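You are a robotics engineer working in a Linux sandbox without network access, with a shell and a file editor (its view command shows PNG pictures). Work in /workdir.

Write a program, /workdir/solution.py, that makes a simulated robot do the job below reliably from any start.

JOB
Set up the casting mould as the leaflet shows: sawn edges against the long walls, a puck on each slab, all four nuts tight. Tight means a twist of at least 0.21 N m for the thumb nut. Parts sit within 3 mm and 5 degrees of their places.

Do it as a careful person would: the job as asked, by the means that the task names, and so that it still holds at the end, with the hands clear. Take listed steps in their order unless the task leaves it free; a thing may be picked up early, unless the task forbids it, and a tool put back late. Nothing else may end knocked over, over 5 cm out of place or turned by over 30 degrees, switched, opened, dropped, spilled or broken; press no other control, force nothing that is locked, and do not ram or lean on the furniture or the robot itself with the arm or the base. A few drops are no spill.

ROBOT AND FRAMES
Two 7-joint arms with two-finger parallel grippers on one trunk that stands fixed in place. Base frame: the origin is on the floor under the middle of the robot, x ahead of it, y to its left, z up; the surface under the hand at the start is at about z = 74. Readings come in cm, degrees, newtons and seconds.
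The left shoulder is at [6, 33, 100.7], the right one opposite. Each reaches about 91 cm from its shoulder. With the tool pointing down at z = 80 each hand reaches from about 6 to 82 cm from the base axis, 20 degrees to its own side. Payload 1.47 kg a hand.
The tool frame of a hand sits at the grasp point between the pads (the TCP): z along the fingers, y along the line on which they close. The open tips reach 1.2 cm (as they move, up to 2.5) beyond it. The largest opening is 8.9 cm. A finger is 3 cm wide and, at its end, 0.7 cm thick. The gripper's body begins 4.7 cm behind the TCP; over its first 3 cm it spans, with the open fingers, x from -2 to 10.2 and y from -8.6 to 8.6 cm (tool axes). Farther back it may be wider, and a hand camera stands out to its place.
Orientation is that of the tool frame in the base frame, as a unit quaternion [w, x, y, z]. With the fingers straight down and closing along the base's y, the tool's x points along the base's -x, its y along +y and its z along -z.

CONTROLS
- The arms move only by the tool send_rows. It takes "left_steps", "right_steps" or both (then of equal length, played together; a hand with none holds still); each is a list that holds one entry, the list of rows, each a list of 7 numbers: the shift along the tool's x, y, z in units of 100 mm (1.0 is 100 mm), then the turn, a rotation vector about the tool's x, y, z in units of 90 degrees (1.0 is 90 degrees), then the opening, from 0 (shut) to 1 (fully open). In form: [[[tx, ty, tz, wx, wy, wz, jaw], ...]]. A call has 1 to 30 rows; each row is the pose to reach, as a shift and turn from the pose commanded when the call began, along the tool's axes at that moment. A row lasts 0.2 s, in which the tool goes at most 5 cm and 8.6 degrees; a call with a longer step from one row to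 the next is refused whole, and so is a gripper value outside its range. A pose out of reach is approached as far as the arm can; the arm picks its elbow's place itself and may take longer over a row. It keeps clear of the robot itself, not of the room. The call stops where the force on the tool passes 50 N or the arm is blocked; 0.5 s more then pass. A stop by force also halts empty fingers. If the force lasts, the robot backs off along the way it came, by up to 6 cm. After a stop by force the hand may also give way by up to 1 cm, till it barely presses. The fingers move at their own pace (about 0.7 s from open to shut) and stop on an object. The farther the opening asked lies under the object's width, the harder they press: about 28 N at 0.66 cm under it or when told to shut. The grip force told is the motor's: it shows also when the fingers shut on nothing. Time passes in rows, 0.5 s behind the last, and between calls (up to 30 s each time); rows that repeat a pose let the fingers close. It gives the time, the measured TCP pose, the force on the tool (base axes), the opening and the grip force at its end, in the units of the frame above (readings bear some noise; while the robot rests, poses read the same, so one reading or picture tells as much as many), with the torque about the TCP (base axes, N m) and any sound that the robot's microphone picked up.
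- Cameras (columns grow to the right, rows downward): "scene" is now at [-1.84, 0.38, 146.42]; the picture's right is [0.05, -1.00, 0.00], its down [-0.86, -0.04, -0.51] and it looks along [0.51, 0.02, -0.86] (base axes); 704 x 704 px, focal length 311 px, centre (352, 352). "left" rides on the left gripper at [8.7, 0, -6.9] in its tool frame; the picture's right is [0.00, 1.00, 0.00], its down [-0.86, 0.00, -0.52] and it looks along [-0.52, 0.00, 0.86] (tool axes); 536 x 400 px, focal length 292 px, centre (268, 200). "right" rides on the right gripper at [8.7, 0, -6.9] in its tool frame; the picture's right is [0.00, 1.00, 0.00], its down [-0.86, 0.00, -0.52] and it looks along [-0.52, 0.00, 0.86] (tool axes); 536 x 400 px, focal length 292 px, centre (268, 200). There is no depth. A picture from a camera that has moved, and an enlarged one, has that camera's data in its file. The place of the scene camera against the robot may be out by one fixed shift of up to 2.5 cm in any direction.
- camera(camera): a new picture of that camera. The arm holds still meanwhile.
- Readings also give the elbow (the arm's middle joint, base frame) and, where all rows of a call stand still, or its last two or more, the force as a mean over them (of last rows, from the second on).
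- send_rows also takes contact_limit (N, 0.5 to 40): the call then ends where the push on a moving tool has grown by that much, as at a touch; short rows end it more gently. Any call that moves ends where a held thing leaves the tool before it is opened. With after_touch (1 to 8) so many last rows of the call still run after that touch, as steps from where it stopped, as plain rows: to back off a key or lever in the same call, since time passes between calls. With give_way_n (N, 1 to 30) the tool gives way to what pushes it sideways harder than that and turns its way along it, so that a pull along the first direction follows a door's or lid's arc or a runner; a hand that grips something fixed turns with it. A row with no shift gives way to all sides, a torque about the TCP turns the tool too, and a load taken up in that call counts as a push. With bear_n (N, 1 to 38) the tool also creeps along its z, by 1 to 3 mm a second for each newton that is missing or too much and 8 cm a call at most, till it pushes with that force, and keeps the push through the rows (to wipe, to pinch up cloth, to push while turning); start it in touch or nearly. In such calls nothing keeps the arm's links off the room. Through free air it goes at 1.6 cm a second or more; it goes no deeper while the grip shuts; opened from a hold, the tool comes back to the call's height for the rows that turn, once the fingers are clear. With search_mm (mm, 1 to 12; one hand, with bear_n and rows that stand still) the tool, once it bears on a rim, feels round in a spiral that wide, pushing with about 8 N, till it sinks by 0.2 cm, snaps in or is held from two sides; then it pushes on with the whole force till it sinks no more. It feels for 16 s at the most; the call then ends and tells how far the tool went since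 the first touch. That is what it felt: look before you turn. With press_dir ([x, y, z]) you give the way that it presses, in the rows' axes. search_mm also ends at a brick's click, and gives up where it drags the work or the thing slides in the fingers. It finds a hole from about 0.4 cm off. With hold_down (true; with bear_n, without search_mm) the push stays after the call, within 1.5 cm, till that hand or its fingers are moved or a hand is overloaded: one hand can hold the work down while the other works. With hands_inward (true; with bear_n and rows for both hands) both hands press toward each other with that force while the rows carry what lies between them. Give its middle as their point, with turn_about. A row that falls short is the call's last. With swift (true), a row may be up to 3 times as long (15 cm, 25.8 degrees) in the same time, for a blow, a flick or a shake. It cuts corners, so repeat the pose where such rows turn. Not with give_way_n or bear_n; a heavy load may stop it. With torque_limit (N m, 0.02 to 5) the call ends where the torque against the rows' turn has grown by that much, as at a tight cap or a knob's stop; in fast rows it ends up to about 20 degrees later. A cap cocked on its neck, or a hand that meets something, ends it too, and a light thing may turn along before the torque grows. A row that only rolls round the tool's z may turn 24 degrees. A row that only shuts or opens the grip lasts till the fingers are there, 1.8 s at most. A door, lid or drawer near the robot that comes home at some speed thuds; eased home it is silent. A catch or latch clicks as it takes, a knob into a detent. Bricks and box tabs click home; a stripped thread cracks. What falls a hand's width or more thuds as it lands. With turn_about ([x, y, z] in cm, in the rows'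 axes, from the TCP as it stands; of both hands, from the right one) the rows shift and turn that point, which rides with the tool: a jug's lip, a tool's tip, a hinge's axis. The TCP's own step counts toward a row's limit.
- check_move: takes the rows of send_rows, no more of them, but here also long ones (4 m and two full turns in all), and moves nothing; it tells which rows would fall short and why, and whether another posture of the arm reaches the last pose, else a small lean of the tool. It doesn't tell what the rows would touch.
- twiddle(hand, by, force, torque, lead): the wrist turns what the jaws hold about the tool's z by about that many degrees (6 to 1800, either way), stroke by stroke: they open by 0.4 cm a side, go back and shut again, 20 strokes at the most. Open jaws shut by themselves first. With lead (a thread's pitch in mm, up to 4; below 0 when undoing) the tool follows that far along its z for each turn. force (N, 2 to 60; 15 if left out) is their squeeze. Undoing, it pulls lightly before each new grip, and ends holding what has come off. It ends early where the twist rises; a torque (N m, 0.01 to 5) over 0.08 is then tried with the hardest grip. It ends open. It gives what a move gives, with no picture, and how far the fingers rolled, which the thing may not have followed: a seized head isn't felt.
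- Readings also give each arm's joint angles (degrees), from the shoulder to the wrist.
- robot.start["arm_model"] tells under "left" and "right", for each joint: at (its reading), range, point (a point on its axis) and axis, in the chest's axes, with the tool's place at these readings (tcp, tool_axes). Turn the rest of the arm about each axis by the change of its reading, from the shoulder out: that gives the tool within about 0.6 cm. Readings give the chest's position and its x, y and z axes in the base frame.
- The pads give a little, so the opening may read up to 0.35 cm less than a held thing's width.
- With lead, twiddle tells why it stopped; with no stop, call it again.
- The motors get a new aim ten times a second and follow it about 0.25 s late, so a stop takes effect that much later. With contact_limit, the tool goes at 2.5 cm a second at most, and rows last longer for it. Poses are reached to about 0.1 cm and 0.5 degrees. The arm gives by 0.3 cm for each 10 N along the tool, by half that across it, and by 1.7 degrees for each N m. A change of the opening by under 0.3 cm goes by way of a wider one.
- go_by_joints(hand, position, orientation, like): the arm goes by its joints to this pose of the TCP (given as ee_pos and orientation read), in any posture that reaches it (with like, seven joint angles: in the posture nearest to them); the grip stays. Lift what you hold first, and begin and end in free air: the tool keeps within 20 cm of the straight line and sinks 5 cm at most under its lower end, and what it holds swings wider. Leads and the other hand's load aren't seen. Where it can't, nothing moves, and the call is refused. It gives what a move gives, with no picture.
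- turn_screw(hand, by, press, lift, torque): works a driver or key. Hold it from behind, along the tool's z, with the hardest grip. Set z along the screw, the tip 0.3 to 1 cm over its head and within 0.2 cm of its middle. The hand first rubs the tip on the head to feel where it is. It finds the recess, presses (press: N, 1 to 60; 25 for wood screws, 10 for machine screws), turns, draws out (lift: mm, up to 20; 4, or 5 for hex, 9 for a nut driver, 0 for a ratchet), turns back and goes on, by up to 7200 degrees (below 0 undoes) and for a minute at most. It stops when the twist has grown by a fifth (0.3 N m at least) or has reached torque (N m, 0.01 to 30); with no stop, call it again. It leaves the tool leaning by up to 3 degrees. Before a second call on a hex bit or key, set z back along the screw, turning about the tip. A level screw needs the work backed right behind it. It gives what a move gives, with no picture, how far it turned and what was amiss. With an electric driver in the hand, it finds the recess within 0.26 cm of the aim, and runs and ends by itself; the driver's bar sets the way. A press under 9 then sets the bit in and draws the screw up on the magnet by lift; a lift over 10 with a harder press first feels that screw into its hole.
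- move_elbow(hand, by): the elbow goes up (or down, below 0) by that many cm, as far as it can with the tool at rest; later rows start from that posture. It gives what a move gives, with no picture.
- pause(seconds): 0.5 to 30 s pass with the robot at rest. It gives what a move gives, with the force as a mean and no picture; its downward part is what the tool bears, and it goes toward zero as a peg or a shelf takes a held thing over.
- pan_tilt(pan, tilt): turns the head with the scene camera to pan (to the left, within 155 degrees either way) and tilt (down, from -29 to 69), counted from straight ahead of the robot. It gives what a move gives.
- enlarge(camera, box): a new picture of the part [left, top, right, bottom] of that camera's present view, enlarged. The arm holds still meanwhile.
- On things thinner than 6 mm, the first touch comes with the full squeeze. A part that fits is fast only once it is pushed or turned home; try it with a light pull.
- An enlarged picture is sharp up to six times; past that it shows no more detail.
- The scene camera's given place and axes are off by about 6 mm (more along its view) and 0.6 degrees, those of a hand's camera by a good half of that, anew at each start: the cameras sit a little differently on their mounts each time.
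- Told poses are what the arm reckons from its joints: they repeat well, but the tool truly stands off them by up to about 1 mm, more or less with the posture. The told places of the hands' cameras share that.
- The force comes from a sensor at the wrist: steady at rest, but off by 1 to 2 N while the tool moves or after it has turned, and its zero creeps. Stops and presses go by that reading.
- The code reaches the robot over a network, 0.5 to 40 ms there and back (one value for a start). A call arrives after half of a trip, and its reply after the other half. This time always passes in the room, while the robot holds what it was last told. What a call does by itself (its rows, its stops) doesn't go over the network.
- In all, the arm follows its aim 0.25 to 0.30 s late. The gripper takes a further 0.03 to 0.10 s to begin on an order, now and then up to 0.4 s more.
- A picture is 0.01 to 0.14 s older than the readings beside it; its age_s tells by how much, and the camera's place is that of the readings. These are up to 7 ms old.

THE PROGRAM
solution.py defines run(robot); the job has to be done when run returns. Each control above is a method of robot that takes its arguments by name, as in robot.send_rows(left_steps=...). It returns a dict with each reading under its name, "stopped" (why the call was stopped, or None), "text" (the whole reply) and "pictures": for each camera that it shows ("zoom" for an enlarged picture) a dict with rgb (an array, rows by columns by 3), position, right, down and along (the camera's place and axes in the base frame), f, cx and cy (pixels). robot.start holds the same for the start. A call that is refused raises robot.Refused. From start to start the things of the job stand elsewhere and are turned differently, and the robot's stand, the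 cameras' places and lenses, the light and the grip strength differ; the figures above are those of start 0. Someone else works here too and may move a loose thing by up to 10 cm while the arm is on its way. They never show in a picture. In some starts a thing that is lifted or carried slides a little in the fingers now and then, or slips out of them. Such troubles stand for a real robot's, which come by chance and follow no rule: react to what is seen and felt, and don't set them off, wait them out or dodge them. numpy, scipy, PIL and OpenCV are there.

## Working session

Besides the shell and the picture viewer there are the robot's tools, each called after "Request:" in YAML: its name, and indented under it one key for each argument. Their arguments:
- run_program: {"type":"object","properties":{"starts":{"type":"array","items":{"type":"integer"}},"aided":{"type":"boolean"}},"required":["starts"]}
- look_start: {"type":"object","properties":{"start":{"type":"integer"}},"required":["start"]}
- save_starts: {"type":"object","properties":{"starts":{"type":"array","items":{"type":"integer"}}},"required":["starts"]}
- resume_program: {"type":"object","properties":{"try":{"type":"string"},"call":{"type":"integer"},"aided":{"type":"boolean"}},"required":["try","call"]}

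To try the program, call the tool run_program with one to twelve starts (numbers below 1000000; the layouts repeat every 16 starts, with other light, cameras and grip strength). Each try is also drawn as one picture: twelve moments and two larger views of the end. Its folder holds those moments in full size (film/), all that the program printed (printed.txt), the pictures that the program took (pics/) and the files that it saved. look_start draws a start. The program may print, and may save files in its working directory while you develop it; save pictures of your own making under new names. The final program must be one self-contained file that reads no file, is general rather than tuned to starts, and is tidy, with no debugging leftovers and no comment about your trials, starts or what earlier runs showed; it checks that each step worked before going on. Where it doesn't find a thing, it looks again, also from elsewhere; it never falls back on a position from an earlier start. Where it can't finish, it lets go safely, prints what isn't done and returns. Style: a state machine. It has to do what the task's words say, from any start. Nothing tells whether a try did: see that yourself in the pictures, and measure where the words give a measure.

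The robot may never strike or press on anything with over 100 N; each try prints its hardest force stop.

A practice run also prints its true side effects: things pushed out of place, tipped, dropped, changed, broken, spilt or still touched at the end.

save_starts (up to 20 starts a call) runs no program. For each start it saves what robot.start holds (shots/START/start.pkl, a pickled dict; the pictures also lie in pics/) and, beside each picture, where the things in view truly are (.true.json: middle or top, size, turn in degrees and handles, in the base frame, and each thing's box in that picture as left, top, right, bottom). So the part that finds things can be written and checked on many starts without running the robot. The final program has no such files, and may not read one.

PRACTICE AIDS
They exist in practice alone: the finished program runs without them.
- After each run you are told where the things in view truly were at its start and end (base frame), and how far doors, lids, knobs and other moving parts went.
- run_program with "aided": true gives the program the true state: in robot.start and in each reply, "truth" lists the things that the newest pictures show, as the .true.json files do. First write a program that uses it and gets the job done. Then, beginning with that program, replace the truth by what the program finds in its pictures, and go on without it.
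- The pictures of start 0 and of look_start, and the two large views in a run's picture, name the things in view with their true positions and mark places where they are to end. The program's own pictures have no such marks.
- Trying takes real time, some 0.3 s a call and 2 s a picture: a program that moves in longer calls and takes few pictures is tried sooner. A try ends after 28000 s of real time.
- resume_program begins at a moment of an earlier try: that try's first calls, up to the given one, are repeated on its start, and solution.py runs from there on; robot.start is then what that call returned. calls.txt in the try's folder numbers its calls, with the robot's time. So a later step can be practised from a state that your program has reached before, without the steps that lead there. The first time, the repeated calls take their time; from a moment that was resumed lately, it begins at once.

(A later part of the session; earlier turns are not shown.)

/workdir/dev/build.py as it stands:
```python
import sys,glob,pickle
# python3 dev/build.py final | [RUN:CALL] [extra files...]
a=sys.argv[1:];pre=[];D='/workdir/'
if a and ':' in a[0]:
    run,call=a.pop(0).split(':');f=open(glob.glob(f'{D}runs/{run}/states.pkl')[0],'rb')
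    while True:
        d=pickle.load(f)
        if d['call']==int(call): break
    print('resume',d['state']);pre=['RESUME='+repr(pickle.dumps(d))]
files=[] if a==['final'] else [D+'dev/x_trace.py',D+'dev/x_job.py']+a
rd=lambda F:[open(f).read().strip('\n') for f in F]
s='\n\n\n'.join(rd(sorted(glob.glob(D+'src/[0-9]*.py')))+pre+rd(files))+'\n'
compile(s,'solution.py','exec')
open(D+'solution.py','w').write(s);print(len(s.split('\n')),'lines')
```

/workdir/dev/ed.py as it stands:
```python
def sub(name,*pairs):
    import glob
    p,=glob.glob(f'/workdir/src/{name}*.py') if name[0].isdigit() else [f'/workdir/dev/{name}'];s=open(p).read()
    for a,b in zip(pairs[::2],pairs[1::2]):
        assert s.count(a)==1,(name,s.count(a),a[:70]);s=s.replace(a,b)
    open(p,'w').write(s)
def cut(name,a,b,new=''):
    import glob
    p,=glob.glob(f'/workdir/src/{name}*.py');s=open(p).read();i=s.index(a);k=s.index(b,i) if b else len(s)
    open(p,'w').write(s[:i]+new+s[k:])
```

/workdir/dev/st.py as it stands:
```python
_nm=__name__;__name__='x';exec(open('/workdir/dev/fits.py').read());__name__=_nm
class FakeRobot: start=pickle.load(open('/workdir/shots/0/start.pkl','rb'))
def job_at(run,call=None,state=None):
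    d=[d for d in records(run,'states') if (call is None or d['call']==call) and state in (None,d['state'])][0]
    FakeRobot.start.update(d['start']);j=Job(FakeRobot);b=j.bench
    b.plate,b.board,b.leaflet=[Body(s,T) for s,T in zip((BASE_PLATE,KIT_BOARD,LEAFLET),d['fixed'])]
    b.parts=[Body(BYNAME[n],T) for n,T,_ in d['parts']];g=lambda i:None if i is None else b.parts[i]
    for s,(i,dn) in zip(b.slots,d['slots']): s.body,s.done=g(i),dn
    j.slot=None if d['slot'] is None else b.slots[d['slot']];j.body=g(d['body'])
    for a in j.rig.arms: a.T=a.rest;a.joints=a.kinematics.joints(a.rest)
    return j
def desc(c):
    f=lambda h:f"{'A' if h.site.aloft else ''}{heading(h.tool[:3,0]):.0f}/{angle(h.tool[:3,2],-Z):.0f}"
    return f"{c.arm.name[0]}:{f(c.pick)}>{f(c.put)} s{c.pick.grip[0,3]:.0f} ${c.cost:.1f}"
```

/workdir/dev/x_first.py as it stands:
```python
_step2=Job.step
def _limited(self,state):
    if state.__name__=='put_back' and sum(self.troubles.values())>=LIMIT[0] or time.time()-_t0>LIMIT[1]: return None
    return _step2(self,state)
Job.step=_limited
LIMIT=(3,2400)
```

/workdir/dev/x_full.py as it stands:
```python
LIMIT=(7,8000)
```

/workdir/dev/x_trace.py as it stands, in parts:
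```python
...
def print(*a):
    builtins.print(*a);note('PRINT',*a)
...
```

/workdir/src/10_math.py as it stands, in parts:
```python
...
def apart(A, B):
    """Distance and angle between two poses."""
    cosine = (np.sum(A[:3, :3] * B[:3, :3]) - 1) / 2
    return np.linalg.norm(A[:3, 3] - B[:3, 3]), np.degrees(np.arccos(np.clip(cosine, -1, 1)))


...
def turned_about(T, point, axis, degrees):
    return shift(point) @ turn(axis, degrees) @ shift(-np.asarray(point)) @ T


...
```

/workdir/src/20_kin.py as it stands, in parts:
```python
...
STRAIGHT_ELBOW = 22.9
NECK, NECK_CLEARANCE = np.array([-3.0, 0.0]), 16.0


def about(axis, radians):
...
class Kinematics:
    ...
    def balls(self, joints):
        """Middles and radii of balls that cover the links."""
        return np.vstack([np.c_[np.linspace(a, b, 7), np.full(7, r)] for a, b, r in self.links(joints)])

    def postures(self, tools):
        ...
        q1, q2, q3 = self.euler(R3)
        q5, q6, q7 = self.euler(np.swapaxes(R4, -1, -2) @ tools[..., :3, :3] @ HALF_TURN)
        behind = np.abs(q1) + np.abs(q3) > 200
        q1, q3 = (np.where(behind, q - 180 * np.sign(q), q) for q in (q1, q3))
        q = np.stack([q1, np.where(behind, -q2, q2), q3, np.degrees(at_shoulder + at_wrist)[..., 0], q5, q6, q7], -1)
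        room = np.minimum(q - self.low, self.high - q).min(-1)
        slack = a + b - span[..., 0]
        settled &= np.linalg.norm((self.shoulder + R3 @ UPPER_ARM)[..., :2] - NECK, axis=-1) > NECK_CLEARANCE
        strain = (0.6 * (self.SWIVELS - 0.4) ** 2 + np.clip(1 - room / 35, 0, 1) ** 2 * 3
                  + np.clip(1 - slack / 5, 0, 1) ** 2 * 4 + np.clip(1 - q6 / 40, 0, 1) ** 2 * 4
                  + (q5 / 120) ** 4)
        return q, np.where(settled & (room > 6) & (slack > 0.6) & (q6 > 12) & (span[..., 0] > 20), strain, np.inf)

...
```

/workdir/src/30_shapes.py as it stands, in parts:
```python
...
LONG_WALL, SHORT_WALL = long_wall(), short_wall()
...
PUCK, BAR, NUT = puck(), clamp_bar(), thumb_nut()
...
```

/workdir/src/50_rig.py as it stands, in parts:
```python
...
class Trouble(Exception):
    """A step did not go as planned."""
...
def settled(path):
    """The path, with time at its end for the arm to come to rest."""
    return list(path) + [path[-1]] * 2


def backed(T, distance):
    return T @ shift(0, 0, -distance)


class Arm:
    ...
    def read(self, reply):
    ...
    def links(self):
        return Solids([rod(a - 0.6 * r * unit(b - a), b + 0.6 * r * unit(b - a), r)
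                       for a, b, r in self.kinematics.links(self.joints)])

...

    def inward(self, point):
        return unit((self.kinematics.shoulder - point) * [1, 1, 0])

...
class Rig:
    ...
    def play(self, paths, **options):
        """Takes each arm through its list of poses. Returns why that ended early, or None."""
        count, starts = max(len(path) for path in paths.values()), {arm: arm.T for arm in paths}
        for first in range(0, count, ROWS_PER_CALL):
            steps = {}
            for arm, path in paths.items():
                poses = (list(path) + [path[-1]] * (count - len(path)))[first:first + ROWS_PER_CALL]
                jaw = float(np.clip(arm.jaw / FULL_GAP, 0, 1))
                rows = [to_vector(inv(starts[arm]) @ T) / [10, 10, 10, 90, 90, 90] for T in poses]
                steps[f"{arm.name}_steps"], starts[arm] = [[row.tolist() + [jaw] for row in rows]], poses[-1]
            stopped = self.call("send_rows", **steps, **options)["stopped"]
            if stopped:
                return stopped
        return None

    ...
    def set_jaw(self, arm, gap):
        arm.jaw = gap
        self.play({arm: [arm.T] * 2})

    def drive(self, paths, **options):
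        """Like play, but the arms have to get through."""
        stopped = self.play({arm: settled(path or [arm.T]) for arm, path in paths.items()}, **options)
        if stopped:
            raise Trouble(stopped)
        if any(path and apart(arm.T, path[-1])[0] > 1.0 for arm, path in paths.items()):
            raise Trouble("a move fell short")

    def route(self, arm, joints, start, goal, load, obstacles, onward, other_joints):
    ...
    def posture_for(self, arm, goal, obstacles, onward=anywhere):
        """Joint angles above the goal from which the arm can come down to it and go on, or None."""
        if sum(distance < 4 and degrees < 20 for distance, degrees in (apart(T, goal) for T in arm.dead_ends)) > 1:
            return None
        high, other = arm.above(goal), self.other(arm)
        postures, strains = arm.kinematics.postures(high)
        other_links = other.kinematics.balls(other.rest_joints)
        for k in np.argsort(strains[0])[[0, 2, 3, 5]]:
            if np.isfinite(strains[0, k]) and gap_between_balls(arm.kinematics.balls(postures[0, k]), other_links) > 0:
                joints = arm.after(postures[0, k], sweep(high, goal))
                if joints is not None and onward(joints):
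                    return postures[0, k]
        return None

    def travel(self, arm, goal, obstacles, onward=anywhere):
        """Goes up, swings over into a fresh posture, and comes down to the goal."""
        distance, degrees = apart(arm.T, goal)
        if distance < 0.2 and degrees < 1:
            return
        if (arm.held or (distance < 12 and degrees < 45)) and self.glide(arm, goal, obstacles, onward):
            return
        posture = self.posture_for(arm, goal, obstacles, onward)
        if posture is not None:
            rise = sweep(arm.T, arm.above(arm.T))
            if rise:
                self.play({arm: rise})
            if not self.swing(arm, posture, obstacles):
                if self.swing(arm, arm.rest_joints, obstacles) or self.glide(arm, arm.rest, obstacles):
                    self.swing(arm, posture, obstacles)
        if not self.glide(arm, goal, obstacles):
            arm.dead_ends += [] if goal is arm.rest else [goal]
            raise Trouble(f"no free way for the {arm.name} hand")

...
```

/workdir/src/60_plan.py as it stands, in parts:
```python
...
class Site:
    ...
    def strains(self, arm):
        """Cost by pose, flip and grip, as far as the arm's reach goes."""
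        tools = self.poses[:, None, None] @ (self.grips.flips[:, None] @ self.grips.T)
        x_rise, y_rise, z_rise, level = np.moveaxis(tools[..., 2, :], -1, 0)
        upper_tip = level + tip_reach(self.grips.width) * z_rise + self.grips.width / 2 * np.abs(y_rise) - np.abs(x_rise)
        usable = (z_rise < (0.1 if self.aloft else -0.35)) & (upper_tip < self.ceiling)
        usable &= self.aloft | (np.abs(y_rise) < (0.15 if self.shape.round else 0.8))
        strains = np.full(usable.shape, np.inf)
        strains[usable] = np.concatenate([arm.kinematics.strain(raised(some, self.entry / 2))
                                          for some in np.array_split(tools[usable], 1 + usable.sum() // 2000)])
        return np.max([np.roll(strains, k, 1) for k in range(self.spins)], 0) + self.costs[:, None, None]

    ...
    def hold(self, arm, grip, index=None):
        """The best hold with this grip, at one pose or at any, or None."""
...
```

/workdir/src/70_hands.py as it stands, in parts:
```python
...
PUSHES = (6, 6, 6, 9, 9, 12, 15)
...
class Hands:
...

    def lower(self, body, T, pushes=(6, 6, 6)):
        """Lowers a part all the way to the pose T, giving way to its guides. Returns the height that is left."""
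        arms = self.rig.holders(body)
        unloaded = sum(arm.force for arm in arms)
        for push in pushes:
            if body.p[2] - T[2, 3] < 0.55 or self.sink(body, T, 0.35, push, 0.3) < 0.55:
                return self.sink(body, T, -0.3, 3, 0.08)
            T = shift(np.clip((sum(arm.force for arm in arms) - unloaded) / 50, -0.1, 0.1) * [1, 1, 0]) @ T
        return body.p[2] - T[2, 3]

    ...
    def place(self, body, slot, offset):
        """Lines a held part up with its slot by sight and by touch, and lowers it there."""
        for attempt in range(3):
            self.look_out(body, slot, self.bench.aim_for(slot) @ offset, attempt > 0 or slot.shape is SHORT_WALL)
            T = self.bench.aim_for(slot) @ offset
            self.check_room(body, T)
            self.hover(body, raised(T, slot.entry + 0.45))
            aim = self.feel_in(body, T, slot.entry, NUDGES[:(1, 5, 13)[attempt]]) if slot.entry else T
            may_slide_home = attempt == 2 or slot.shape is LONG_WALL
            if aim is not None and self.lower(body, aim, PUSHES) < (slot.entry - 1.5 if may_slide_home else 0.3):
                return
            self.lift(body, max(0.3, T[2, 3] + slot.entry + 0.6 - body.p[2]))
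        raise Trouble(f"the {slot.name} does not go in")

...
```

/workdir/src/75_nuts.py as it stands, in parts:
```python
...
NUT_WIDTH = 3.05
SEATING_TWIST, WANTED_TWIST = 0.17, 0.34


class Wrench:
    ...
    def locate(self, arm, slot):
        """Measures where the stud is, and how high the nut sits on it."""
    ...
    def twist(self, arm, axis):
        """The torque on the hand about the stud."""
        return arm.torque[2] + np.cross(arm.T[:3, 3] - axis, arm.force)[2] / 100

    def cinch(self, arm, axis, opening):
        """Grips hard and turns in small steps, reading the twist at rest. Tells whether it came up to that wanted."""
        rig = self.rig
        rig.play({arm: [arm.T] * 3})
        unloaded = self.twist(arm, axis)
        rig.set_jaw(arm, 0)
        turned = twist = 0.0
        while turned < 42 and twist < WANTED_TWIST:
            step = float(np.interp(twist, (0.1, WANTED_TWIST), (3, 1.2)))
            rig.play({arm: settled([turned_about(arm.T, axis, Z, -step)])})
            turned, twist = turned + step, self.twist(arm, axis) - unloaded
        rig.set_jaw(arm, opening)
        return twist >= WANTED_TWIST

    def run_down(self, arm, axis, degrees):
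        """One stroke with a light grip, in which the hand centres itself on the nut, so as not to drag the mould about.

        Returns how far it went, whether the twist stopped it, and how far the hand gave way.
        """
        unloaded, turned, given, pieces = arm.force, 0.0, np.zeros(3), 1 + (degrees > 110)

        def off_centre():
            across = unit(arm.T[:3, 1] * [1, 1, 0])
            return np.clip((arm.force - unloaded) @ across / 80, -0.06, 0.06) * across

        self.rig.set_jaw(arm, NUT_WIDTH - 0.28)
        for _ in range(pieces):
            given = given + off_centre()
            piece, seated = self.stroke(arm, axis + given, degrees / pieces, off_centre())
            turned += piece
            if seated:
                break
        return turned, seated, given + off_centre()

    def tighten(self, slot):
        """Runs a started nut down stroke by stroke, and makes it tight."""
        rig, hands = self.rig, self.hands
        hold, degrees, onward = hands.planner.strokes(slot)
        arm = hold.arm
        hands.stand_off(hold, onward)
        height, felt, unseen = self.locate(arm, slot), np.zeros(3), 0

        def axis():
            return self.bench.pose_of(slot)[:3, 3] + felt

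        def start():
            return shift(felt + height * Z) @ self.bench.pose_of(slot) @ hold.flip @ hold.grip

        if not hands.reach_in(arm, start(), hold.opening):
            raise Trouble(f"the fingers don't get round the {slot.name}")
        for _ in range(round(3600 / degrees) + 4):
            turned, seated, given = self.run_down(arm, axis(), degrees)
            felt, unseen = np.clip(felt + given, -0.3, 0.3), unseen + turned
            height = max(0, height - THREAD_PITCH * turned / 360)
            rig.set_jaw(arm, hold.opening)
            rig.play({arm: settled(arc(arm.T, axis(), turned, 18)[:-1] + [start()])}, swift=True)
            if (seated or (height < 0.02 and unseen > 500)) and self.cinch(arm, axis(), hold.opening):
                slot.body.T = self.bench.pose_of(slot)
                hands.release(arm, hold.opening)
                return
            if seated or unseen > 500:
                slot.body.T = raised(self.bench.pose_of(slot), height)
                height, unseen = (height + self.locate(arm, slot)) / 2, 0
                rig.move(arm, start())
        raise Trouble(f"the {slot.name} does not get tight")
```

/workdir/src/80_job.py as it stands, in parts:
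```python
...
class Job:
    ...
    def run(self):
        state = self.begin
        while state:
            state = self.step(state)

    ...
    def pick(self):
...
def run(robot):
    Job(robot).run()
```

```bash
cd /workdir/dev; export OMP_NUM_THREADS=1 OPENBLAS_NUM_THREADS=1; cat > p64.py <<'E'
from ed import *
sub('20','''NECK, NECK_CLEARANCE = np.array([-3.0, 0.0]), 16.0
''','''NECK, NECK_CLEARANCE = np.array([-3.0, 0.0]), 16.0
SHOULDER_CLEARANCE = 15.0
''','''        """Middles and radii of balls that cover the links."""
        return np.vstack([np.c_[np.linspace(a, b, 7), np.full(7, r)] for a, b, r in self.links(joints)])
''','''        """Middles and radii of balls that cover the links, and the room that is kept free round the shoulder."""
        chains = [np.c_[np.linspace(a, b, 7), np.full(7, r)] for a, b, r in self.links(joints)]
        return np.vstack(chains + [np.r_[self.shoulder, SHOULDER_CLEARANCE]])
''','''        strain = (0.6''','''        settled &= np.linalg.norm(top + 2 * self.shoulder[1] * Y, axis=-1) > SHOULDER_CLEARANCE + 10
        strain = (0.6''')
sub('50','''        if any(path and apart(arm.T, path[-1])[0] > 1.0 for arm, path in paths.items()):
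            raise Trouble("a move fell short")
''','''        for arm, path in paths.items():
            if path and apart(arm.T, path[-1])[0] > 1.0:
                arm.dead_ends.append(path[-1])
                raise Trouble(f"a move of the {arm.name} hand fell short")
''','''        if sum(distance < 4 and degrees < 20 for distance, degrees in (apart(T, goal) for T in arm.dead_ends)) > 1:
''','''        if goal is not arm.rest and arm.failures_near(goal, 4, 20) > 1:
''','''            arm.dead_ends += [] if goal is arm.rest else [goal]
''','''            arm.dead_ends.append(goal)
''','''    def inward(self, point):''','''    def failures_near(self, tools, distance, degrees):
        """How often the arm has failed to get to a pose like each of these."""
        return sum((np.linalg.norm(tools[..., :3, 3] - T[:3, 3], axis=-1) < distance)
                   & (np.sum(tools[..., :3, :3] * T[:3, :3], (-2, -1)) > 1 + 2 * np.cos(np.radians(degrees)))
                   for T in self.dead_ends)

    def inward(self, point):''')
sub('60','''        return np.max([np.roll(strains, k, 1)''','''        strains += 2 * arm.failures_near(tools, 12, 50)
        return np.max([np.roll(strains, k, 1)''')
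cut('75','    def cinch(self','    def run_down(','''    def cinch(self, arm, axis, degrees, opening):
        """Grips hard and turns in small steps, reading the twist at rest. Returns the most that it held for a while."""
        rig = self.rig
        rig.play({arm: [arm.T] * 3})
        unloaded, twists, held = self.twist(arm, axis), [0.0] * 4, 0.0
        rig.set_jaw(arm, 0)
        for _ in range(int(min(degrees, 90) / CINCH_STEP)):
            rig.play({arm: settled([turned_about(arm.T, axis, Z, -CINCH_STEP)])})
            twists.append(self.twist(arm, axis) - unloaded)
            held = max(held, np.mean(twists[-4:]))
            if held >= WANTED_TWIST:
                break
        rig.set_jaw(arm, opening)
        return held

''')
sub('75','''SEATING_TWIST, WANTED_TWIST = 0.17, 0.34
''','''CINCH_STEP = 2.5
SEATING_TWIST, AMPLE_TWIST, WANTED_TWIST = 0.17, 0.27, 0.33
''','''        height, felt, unseen = self.locate(arm, slot), np.zeros(3), 0
''','''        height, felt, unseen, twists = self.locate(arm, slot), np.zeros(3), 0, [0.0]
''','''            if (seated or (height < 0.02 and unseen > 500)) and self.cinch(arm, axis(), hold.opening):
''','''            if seated or twists[-1] > SEATING_TWIST or (height < 0.02 and unseen > 500):
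                twists.append(self.cinch(arm, axis(), degrees, hold.opening))
            if twists[-1] >= WANTED_TWIST or min(twists[-2:]) >= AMPLE_TWIST:
''')
E
python3 p64.py; cd ..; python3 dev/build.py final; cd dev; cat > t55.py <<'E'
exec(open('st.py').read())
import time
j=job_at('021_start48',867,'approach');t=time.time()
body,plan,_=j.planner.plan(j.slot);print([desc(c) for c in plan],time.time()-t)
c=plan[0];c.arm.dead_ends.append(backed(c.pick.tool,7))
body,plan,_=j.planner.plan(j.slot);print([desc(c) for c in plan],time.time()-t)
E
python3 t55.py; cd ..; n=$(grep -m1 "does not go in" runs/021_start9/trace.txt | sed -E 's/#([0-9]+).*/\1/'); dev/sm 021_start9 $((n-70)) $((n+100)); W=140 dev/tr 021_start9 $((n-8)) $n
```

```text
2939 lines
['r:169/15>-180/40 s-2 $1.6'] 26.291643857955933
['l:169/15>-135/40 s-2 $1.8'] 51.844396352767944
== 021_start9 92 97 m83 84 m83 73 [push#360] m80 75
#369 687s flpuck l:-120/38>-0/38 s-1 $1.7 90 m81 84 m72 92
#387 722s frpuck r:-180/12>-0/30 s-1 $1.4 80 m91 78 m91 m91
  !!#413 the far right puck does not go in [put_#413]
  !!#416 stopped in row 24 (right hand): the held thing left the tool; the [surv#423] m76w 91w 95w 94w 94w 95w 72w 70w 83w 67wv77 80w
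#468 871s frpuck r:-177/5>-15/38 s-1 $1.5 68v92 m82 83 m83 92
#484 917s nlpuck r:165/15>0/15 s-0 $1.4 94 m85 86 m85 96
#502 951s nrpuck l:5/60>27/18 s2 $3.8 87 [down]
#405 757s > view 75 right
#405 757s track base plate 11 v [75] 0.91 d [0 -0.02 0 0 0 -0.03]
#406 759s > r 5r L5 p [79.33 -9.18 82.53] f [0. 0.2 -0.1] t [-0.01 0 -0.02] gap 2.37 27.1
#407 761s > r 10r L3 p [79.32 -9.23 82.43] f [-0.2 -0.2 0.5] t [0.01 -0.02 0.01] gap 2.37 27.1 stopped in row 6 (right hand): the force on t
#408 762s > r 1r L7 p [79.3 -9.23 82.71] f [-0.1 -0.1 -0.1] t [0.01 -0.01 0.01] gap 2.37 26.9
#409 764s > r 6r p [79.32 -9.26 83.28] f [-0.1 0.1 0 ] t [-0.02 0 -0.01] gap 2.37 26.8
#410 764s > view 76 right
#410 764s track base plate 11 v [76] 0.91 d [-0.01 -0.01 0 0. 0 0 ]
#411 766s > r 5r L5 p [79.28 -9.24 82.5 ] f [-0.1 -0.3 -0.1] t [0.04 -0.01 0.01] gap 2.37 26.8
#412 768s > r 9r L3 p [79.29 -9.24 82.45] f [0.1 0.1 0.8] t [0. 0.03 0 ] gap 2.37 27.0 stopped in row 7 (right hand): the force on the tool 
#413 768s > r 1r L7 p [79.28 -9.25 82.73] f [0. -0.1 0 ] t [0.01 -0.01 0.01] gap 2.37 26.8
#413 768s PRINT Trouble: the far right puck does not go in
#413 768s STATE put_back far right puck wall 1414 cpu 77
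```

```bash
cd /workdir/dev; export OMP_NUM_THREADS=1 OPENBLAS_NUM_THREADS=1; cat > p65.py <<'E'
from ed import *
sub('70','''            may_slide_home = attempt == 2 or slot.shape is LONG_WALL
            if aim is not None and self.lower(body, aim, PUSHES) < (slot.entry - 1.5 if may_slide_home else 0.3):
''','''            slack = 0.55 if slot.shape is PUCK else slot.entry - 1.5 if attempt == 2 or slot.shape is LONG_WALL else 0.3
            if aim is not None and self.lower(body, aim, PUSHES if slot.entry else PUSHES[:1]) < slack:
''','pushes=(6, 6, 6)','pushes=PUSHES[:3]')
E
python3 p65.py; cd ..; python3 dev/build.py final; cd dev; cat t43.py | head -30; (timeout 500 python3 t43.py 021_start10 019_start60 021_start6 | cut -c1-300) ; cat > t56.py <<'E'
exec(open('st.py').read())
import cProfile,pstats
j=job_at('021_start48',867,'approach')
cProfile.run('j.planner.plan(j.slot)','/tmp/prof');pstats.Stats('/tmp/prof').sort_stats('cumtime').print_stats(12)
E
python3 t56.py | tail -14 | cut -c1-130
```

```text
2939 lines
exec(open('/workdir/dev/st.py').read())
from multiprocessing import Pool
def surveyed(run):
    k=int(run.split('start')[1])%16
    V,cams=read_views(run)
    n=[i for i,v in enumerate(V) if v.camera.name!='scene'][0];m=n
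    while m<len(V) and V[m].camera.name!='scene' and m<n+12: m+=1
    old=run<'010';zooms=V[1:4] if old else V[n-3:n];H=V[n:m]
    P=np.r_[CENTRE[k],77.1]
    def miss(v): return angle(v.T[:3,2],P-v.T[:3,3])
    PV=[v for v in H if miss(v)<10]
    j=Job(FakeRobot);b=j.bench;T=spot_plate([V[0]])[1]
    b.plate,b.board=Body(BASE_PLATE,T),Body(KIT_BOARD,raised(T,BOARD_TOP-PLATE_TOP));balance_colours([V[0]],b.plate)
    b.leaflet=Body(LEAFLET,shift(P[0]+18,P[1],74));j.eyes.zoom_on=lambda *a:V[4 if old else m];j.eyes.surveys=1
    j.eyes.tour=lambda:(zooms,PV,[v for v in H if v not in PV])
    j.eyes.clear_up_doubts=lambda v:0;j.eyes.survey();j.V=zooms+H
    for a in j.rig.arms: a.T=a.rest;a.joints=a.kinematics.joints(a.rest)
    return j,cams,k,P
def one(run):
    t=time.time();j,cams,k,P=surveyed(run);b=j.bench;out=[]
    for s,n in KIT.items():
        F=[x for x in b.parts if x.shape is s];T=[x for x in truth(k) if x['shape'] is s];o=[]
        for x in F:
            d=min([np.linalg.norm(x.p-y['centre']) for y in T]+[9])
            if x.score<.75 or .25<d<2 or (d>2 and s is not NUT): o.append(f'{100*x.score:.0f}'+(f'[d{d:.1f}]' if d>.25 else ''))
        if o or n>len(F): out.append(s.name[:2]+' '+' '.join(o)+' MISSING'*(n-len(F)))
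    print(run[:3],run[9:],f'{time.time()-t:.0f}s',(100*(b.plate.p-P)[:2]).round(),f"h{np.linalg.norm(cams['scene'].mount[:3]):.1f} {agreement(j.V[:3],b.parts,b.scenery())[0]:.2f} m{np.mean([x.score for x in b.parts]):.2f}",' | '.join(out),flush=True)
    return run,[(x.shape.name,x.T) for x in b.scenery()]
if __name__=='__main__':
    runs=sys.argv[1:] or sorted(os.path.basename(p) for g in ('00[789]','010','014') for p in glob.glob(f'/workdir/runs/{g}_*'))
021 10 28s [-7.  5.] h1.5 0.76 m0.90 
019 60 32s [-1.  1.] h2.5 0.89 m0.91 
021 6 35s [-5.  5.] h2.3 0.84 m0.91 
        1    0.000    0.000   31.948   31.948 {built-in method builtins.exec}
        1    0.000    0.000   31.948   31.948 <string>:1(<module>)
        1    0.000    0.000   31.948   31.948 /workdir/src/62_choose.py:39(plan)
    26/14    0.000    0.000   31.131    2.224 {built-in method builtins.sum}
       12    0.649    0.054   29.876    2.490 /workdir/src/60_plan.py:103(strains)
      523    0.034    0.000   29.098    0.056 /workdir/src/20_kin.py:124(strain)
      524   13.071    0.025   28.976    0.055 /workdir/src/20_kin.py:81(postures)
        4    0.000    0.000   25.958    6.489 /workdir/src/62_choose.py:65(first_steps)
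        4    0.000    0.000   25.298    6.325 /workdir/src/60_plan.py:174(carries)
       24    0.004    0.000   25.285    1.054 /workdir/src/60_plan.py:177(<genexpr>)
    81010    8.507    0.000    8.507    0.000 {method 'reduce' of 'numpy.ufunc' objects}
```

```bash
cd /workdir; cp -r src bak/7; python3 dev/build.py dev/x_first.py dev/x_full.py; df -h . | tail -1; du -sh runs
```

```text
3022 lines
/dev/vda        252G  4.9G   77G   6% /
3.4G	runs
```

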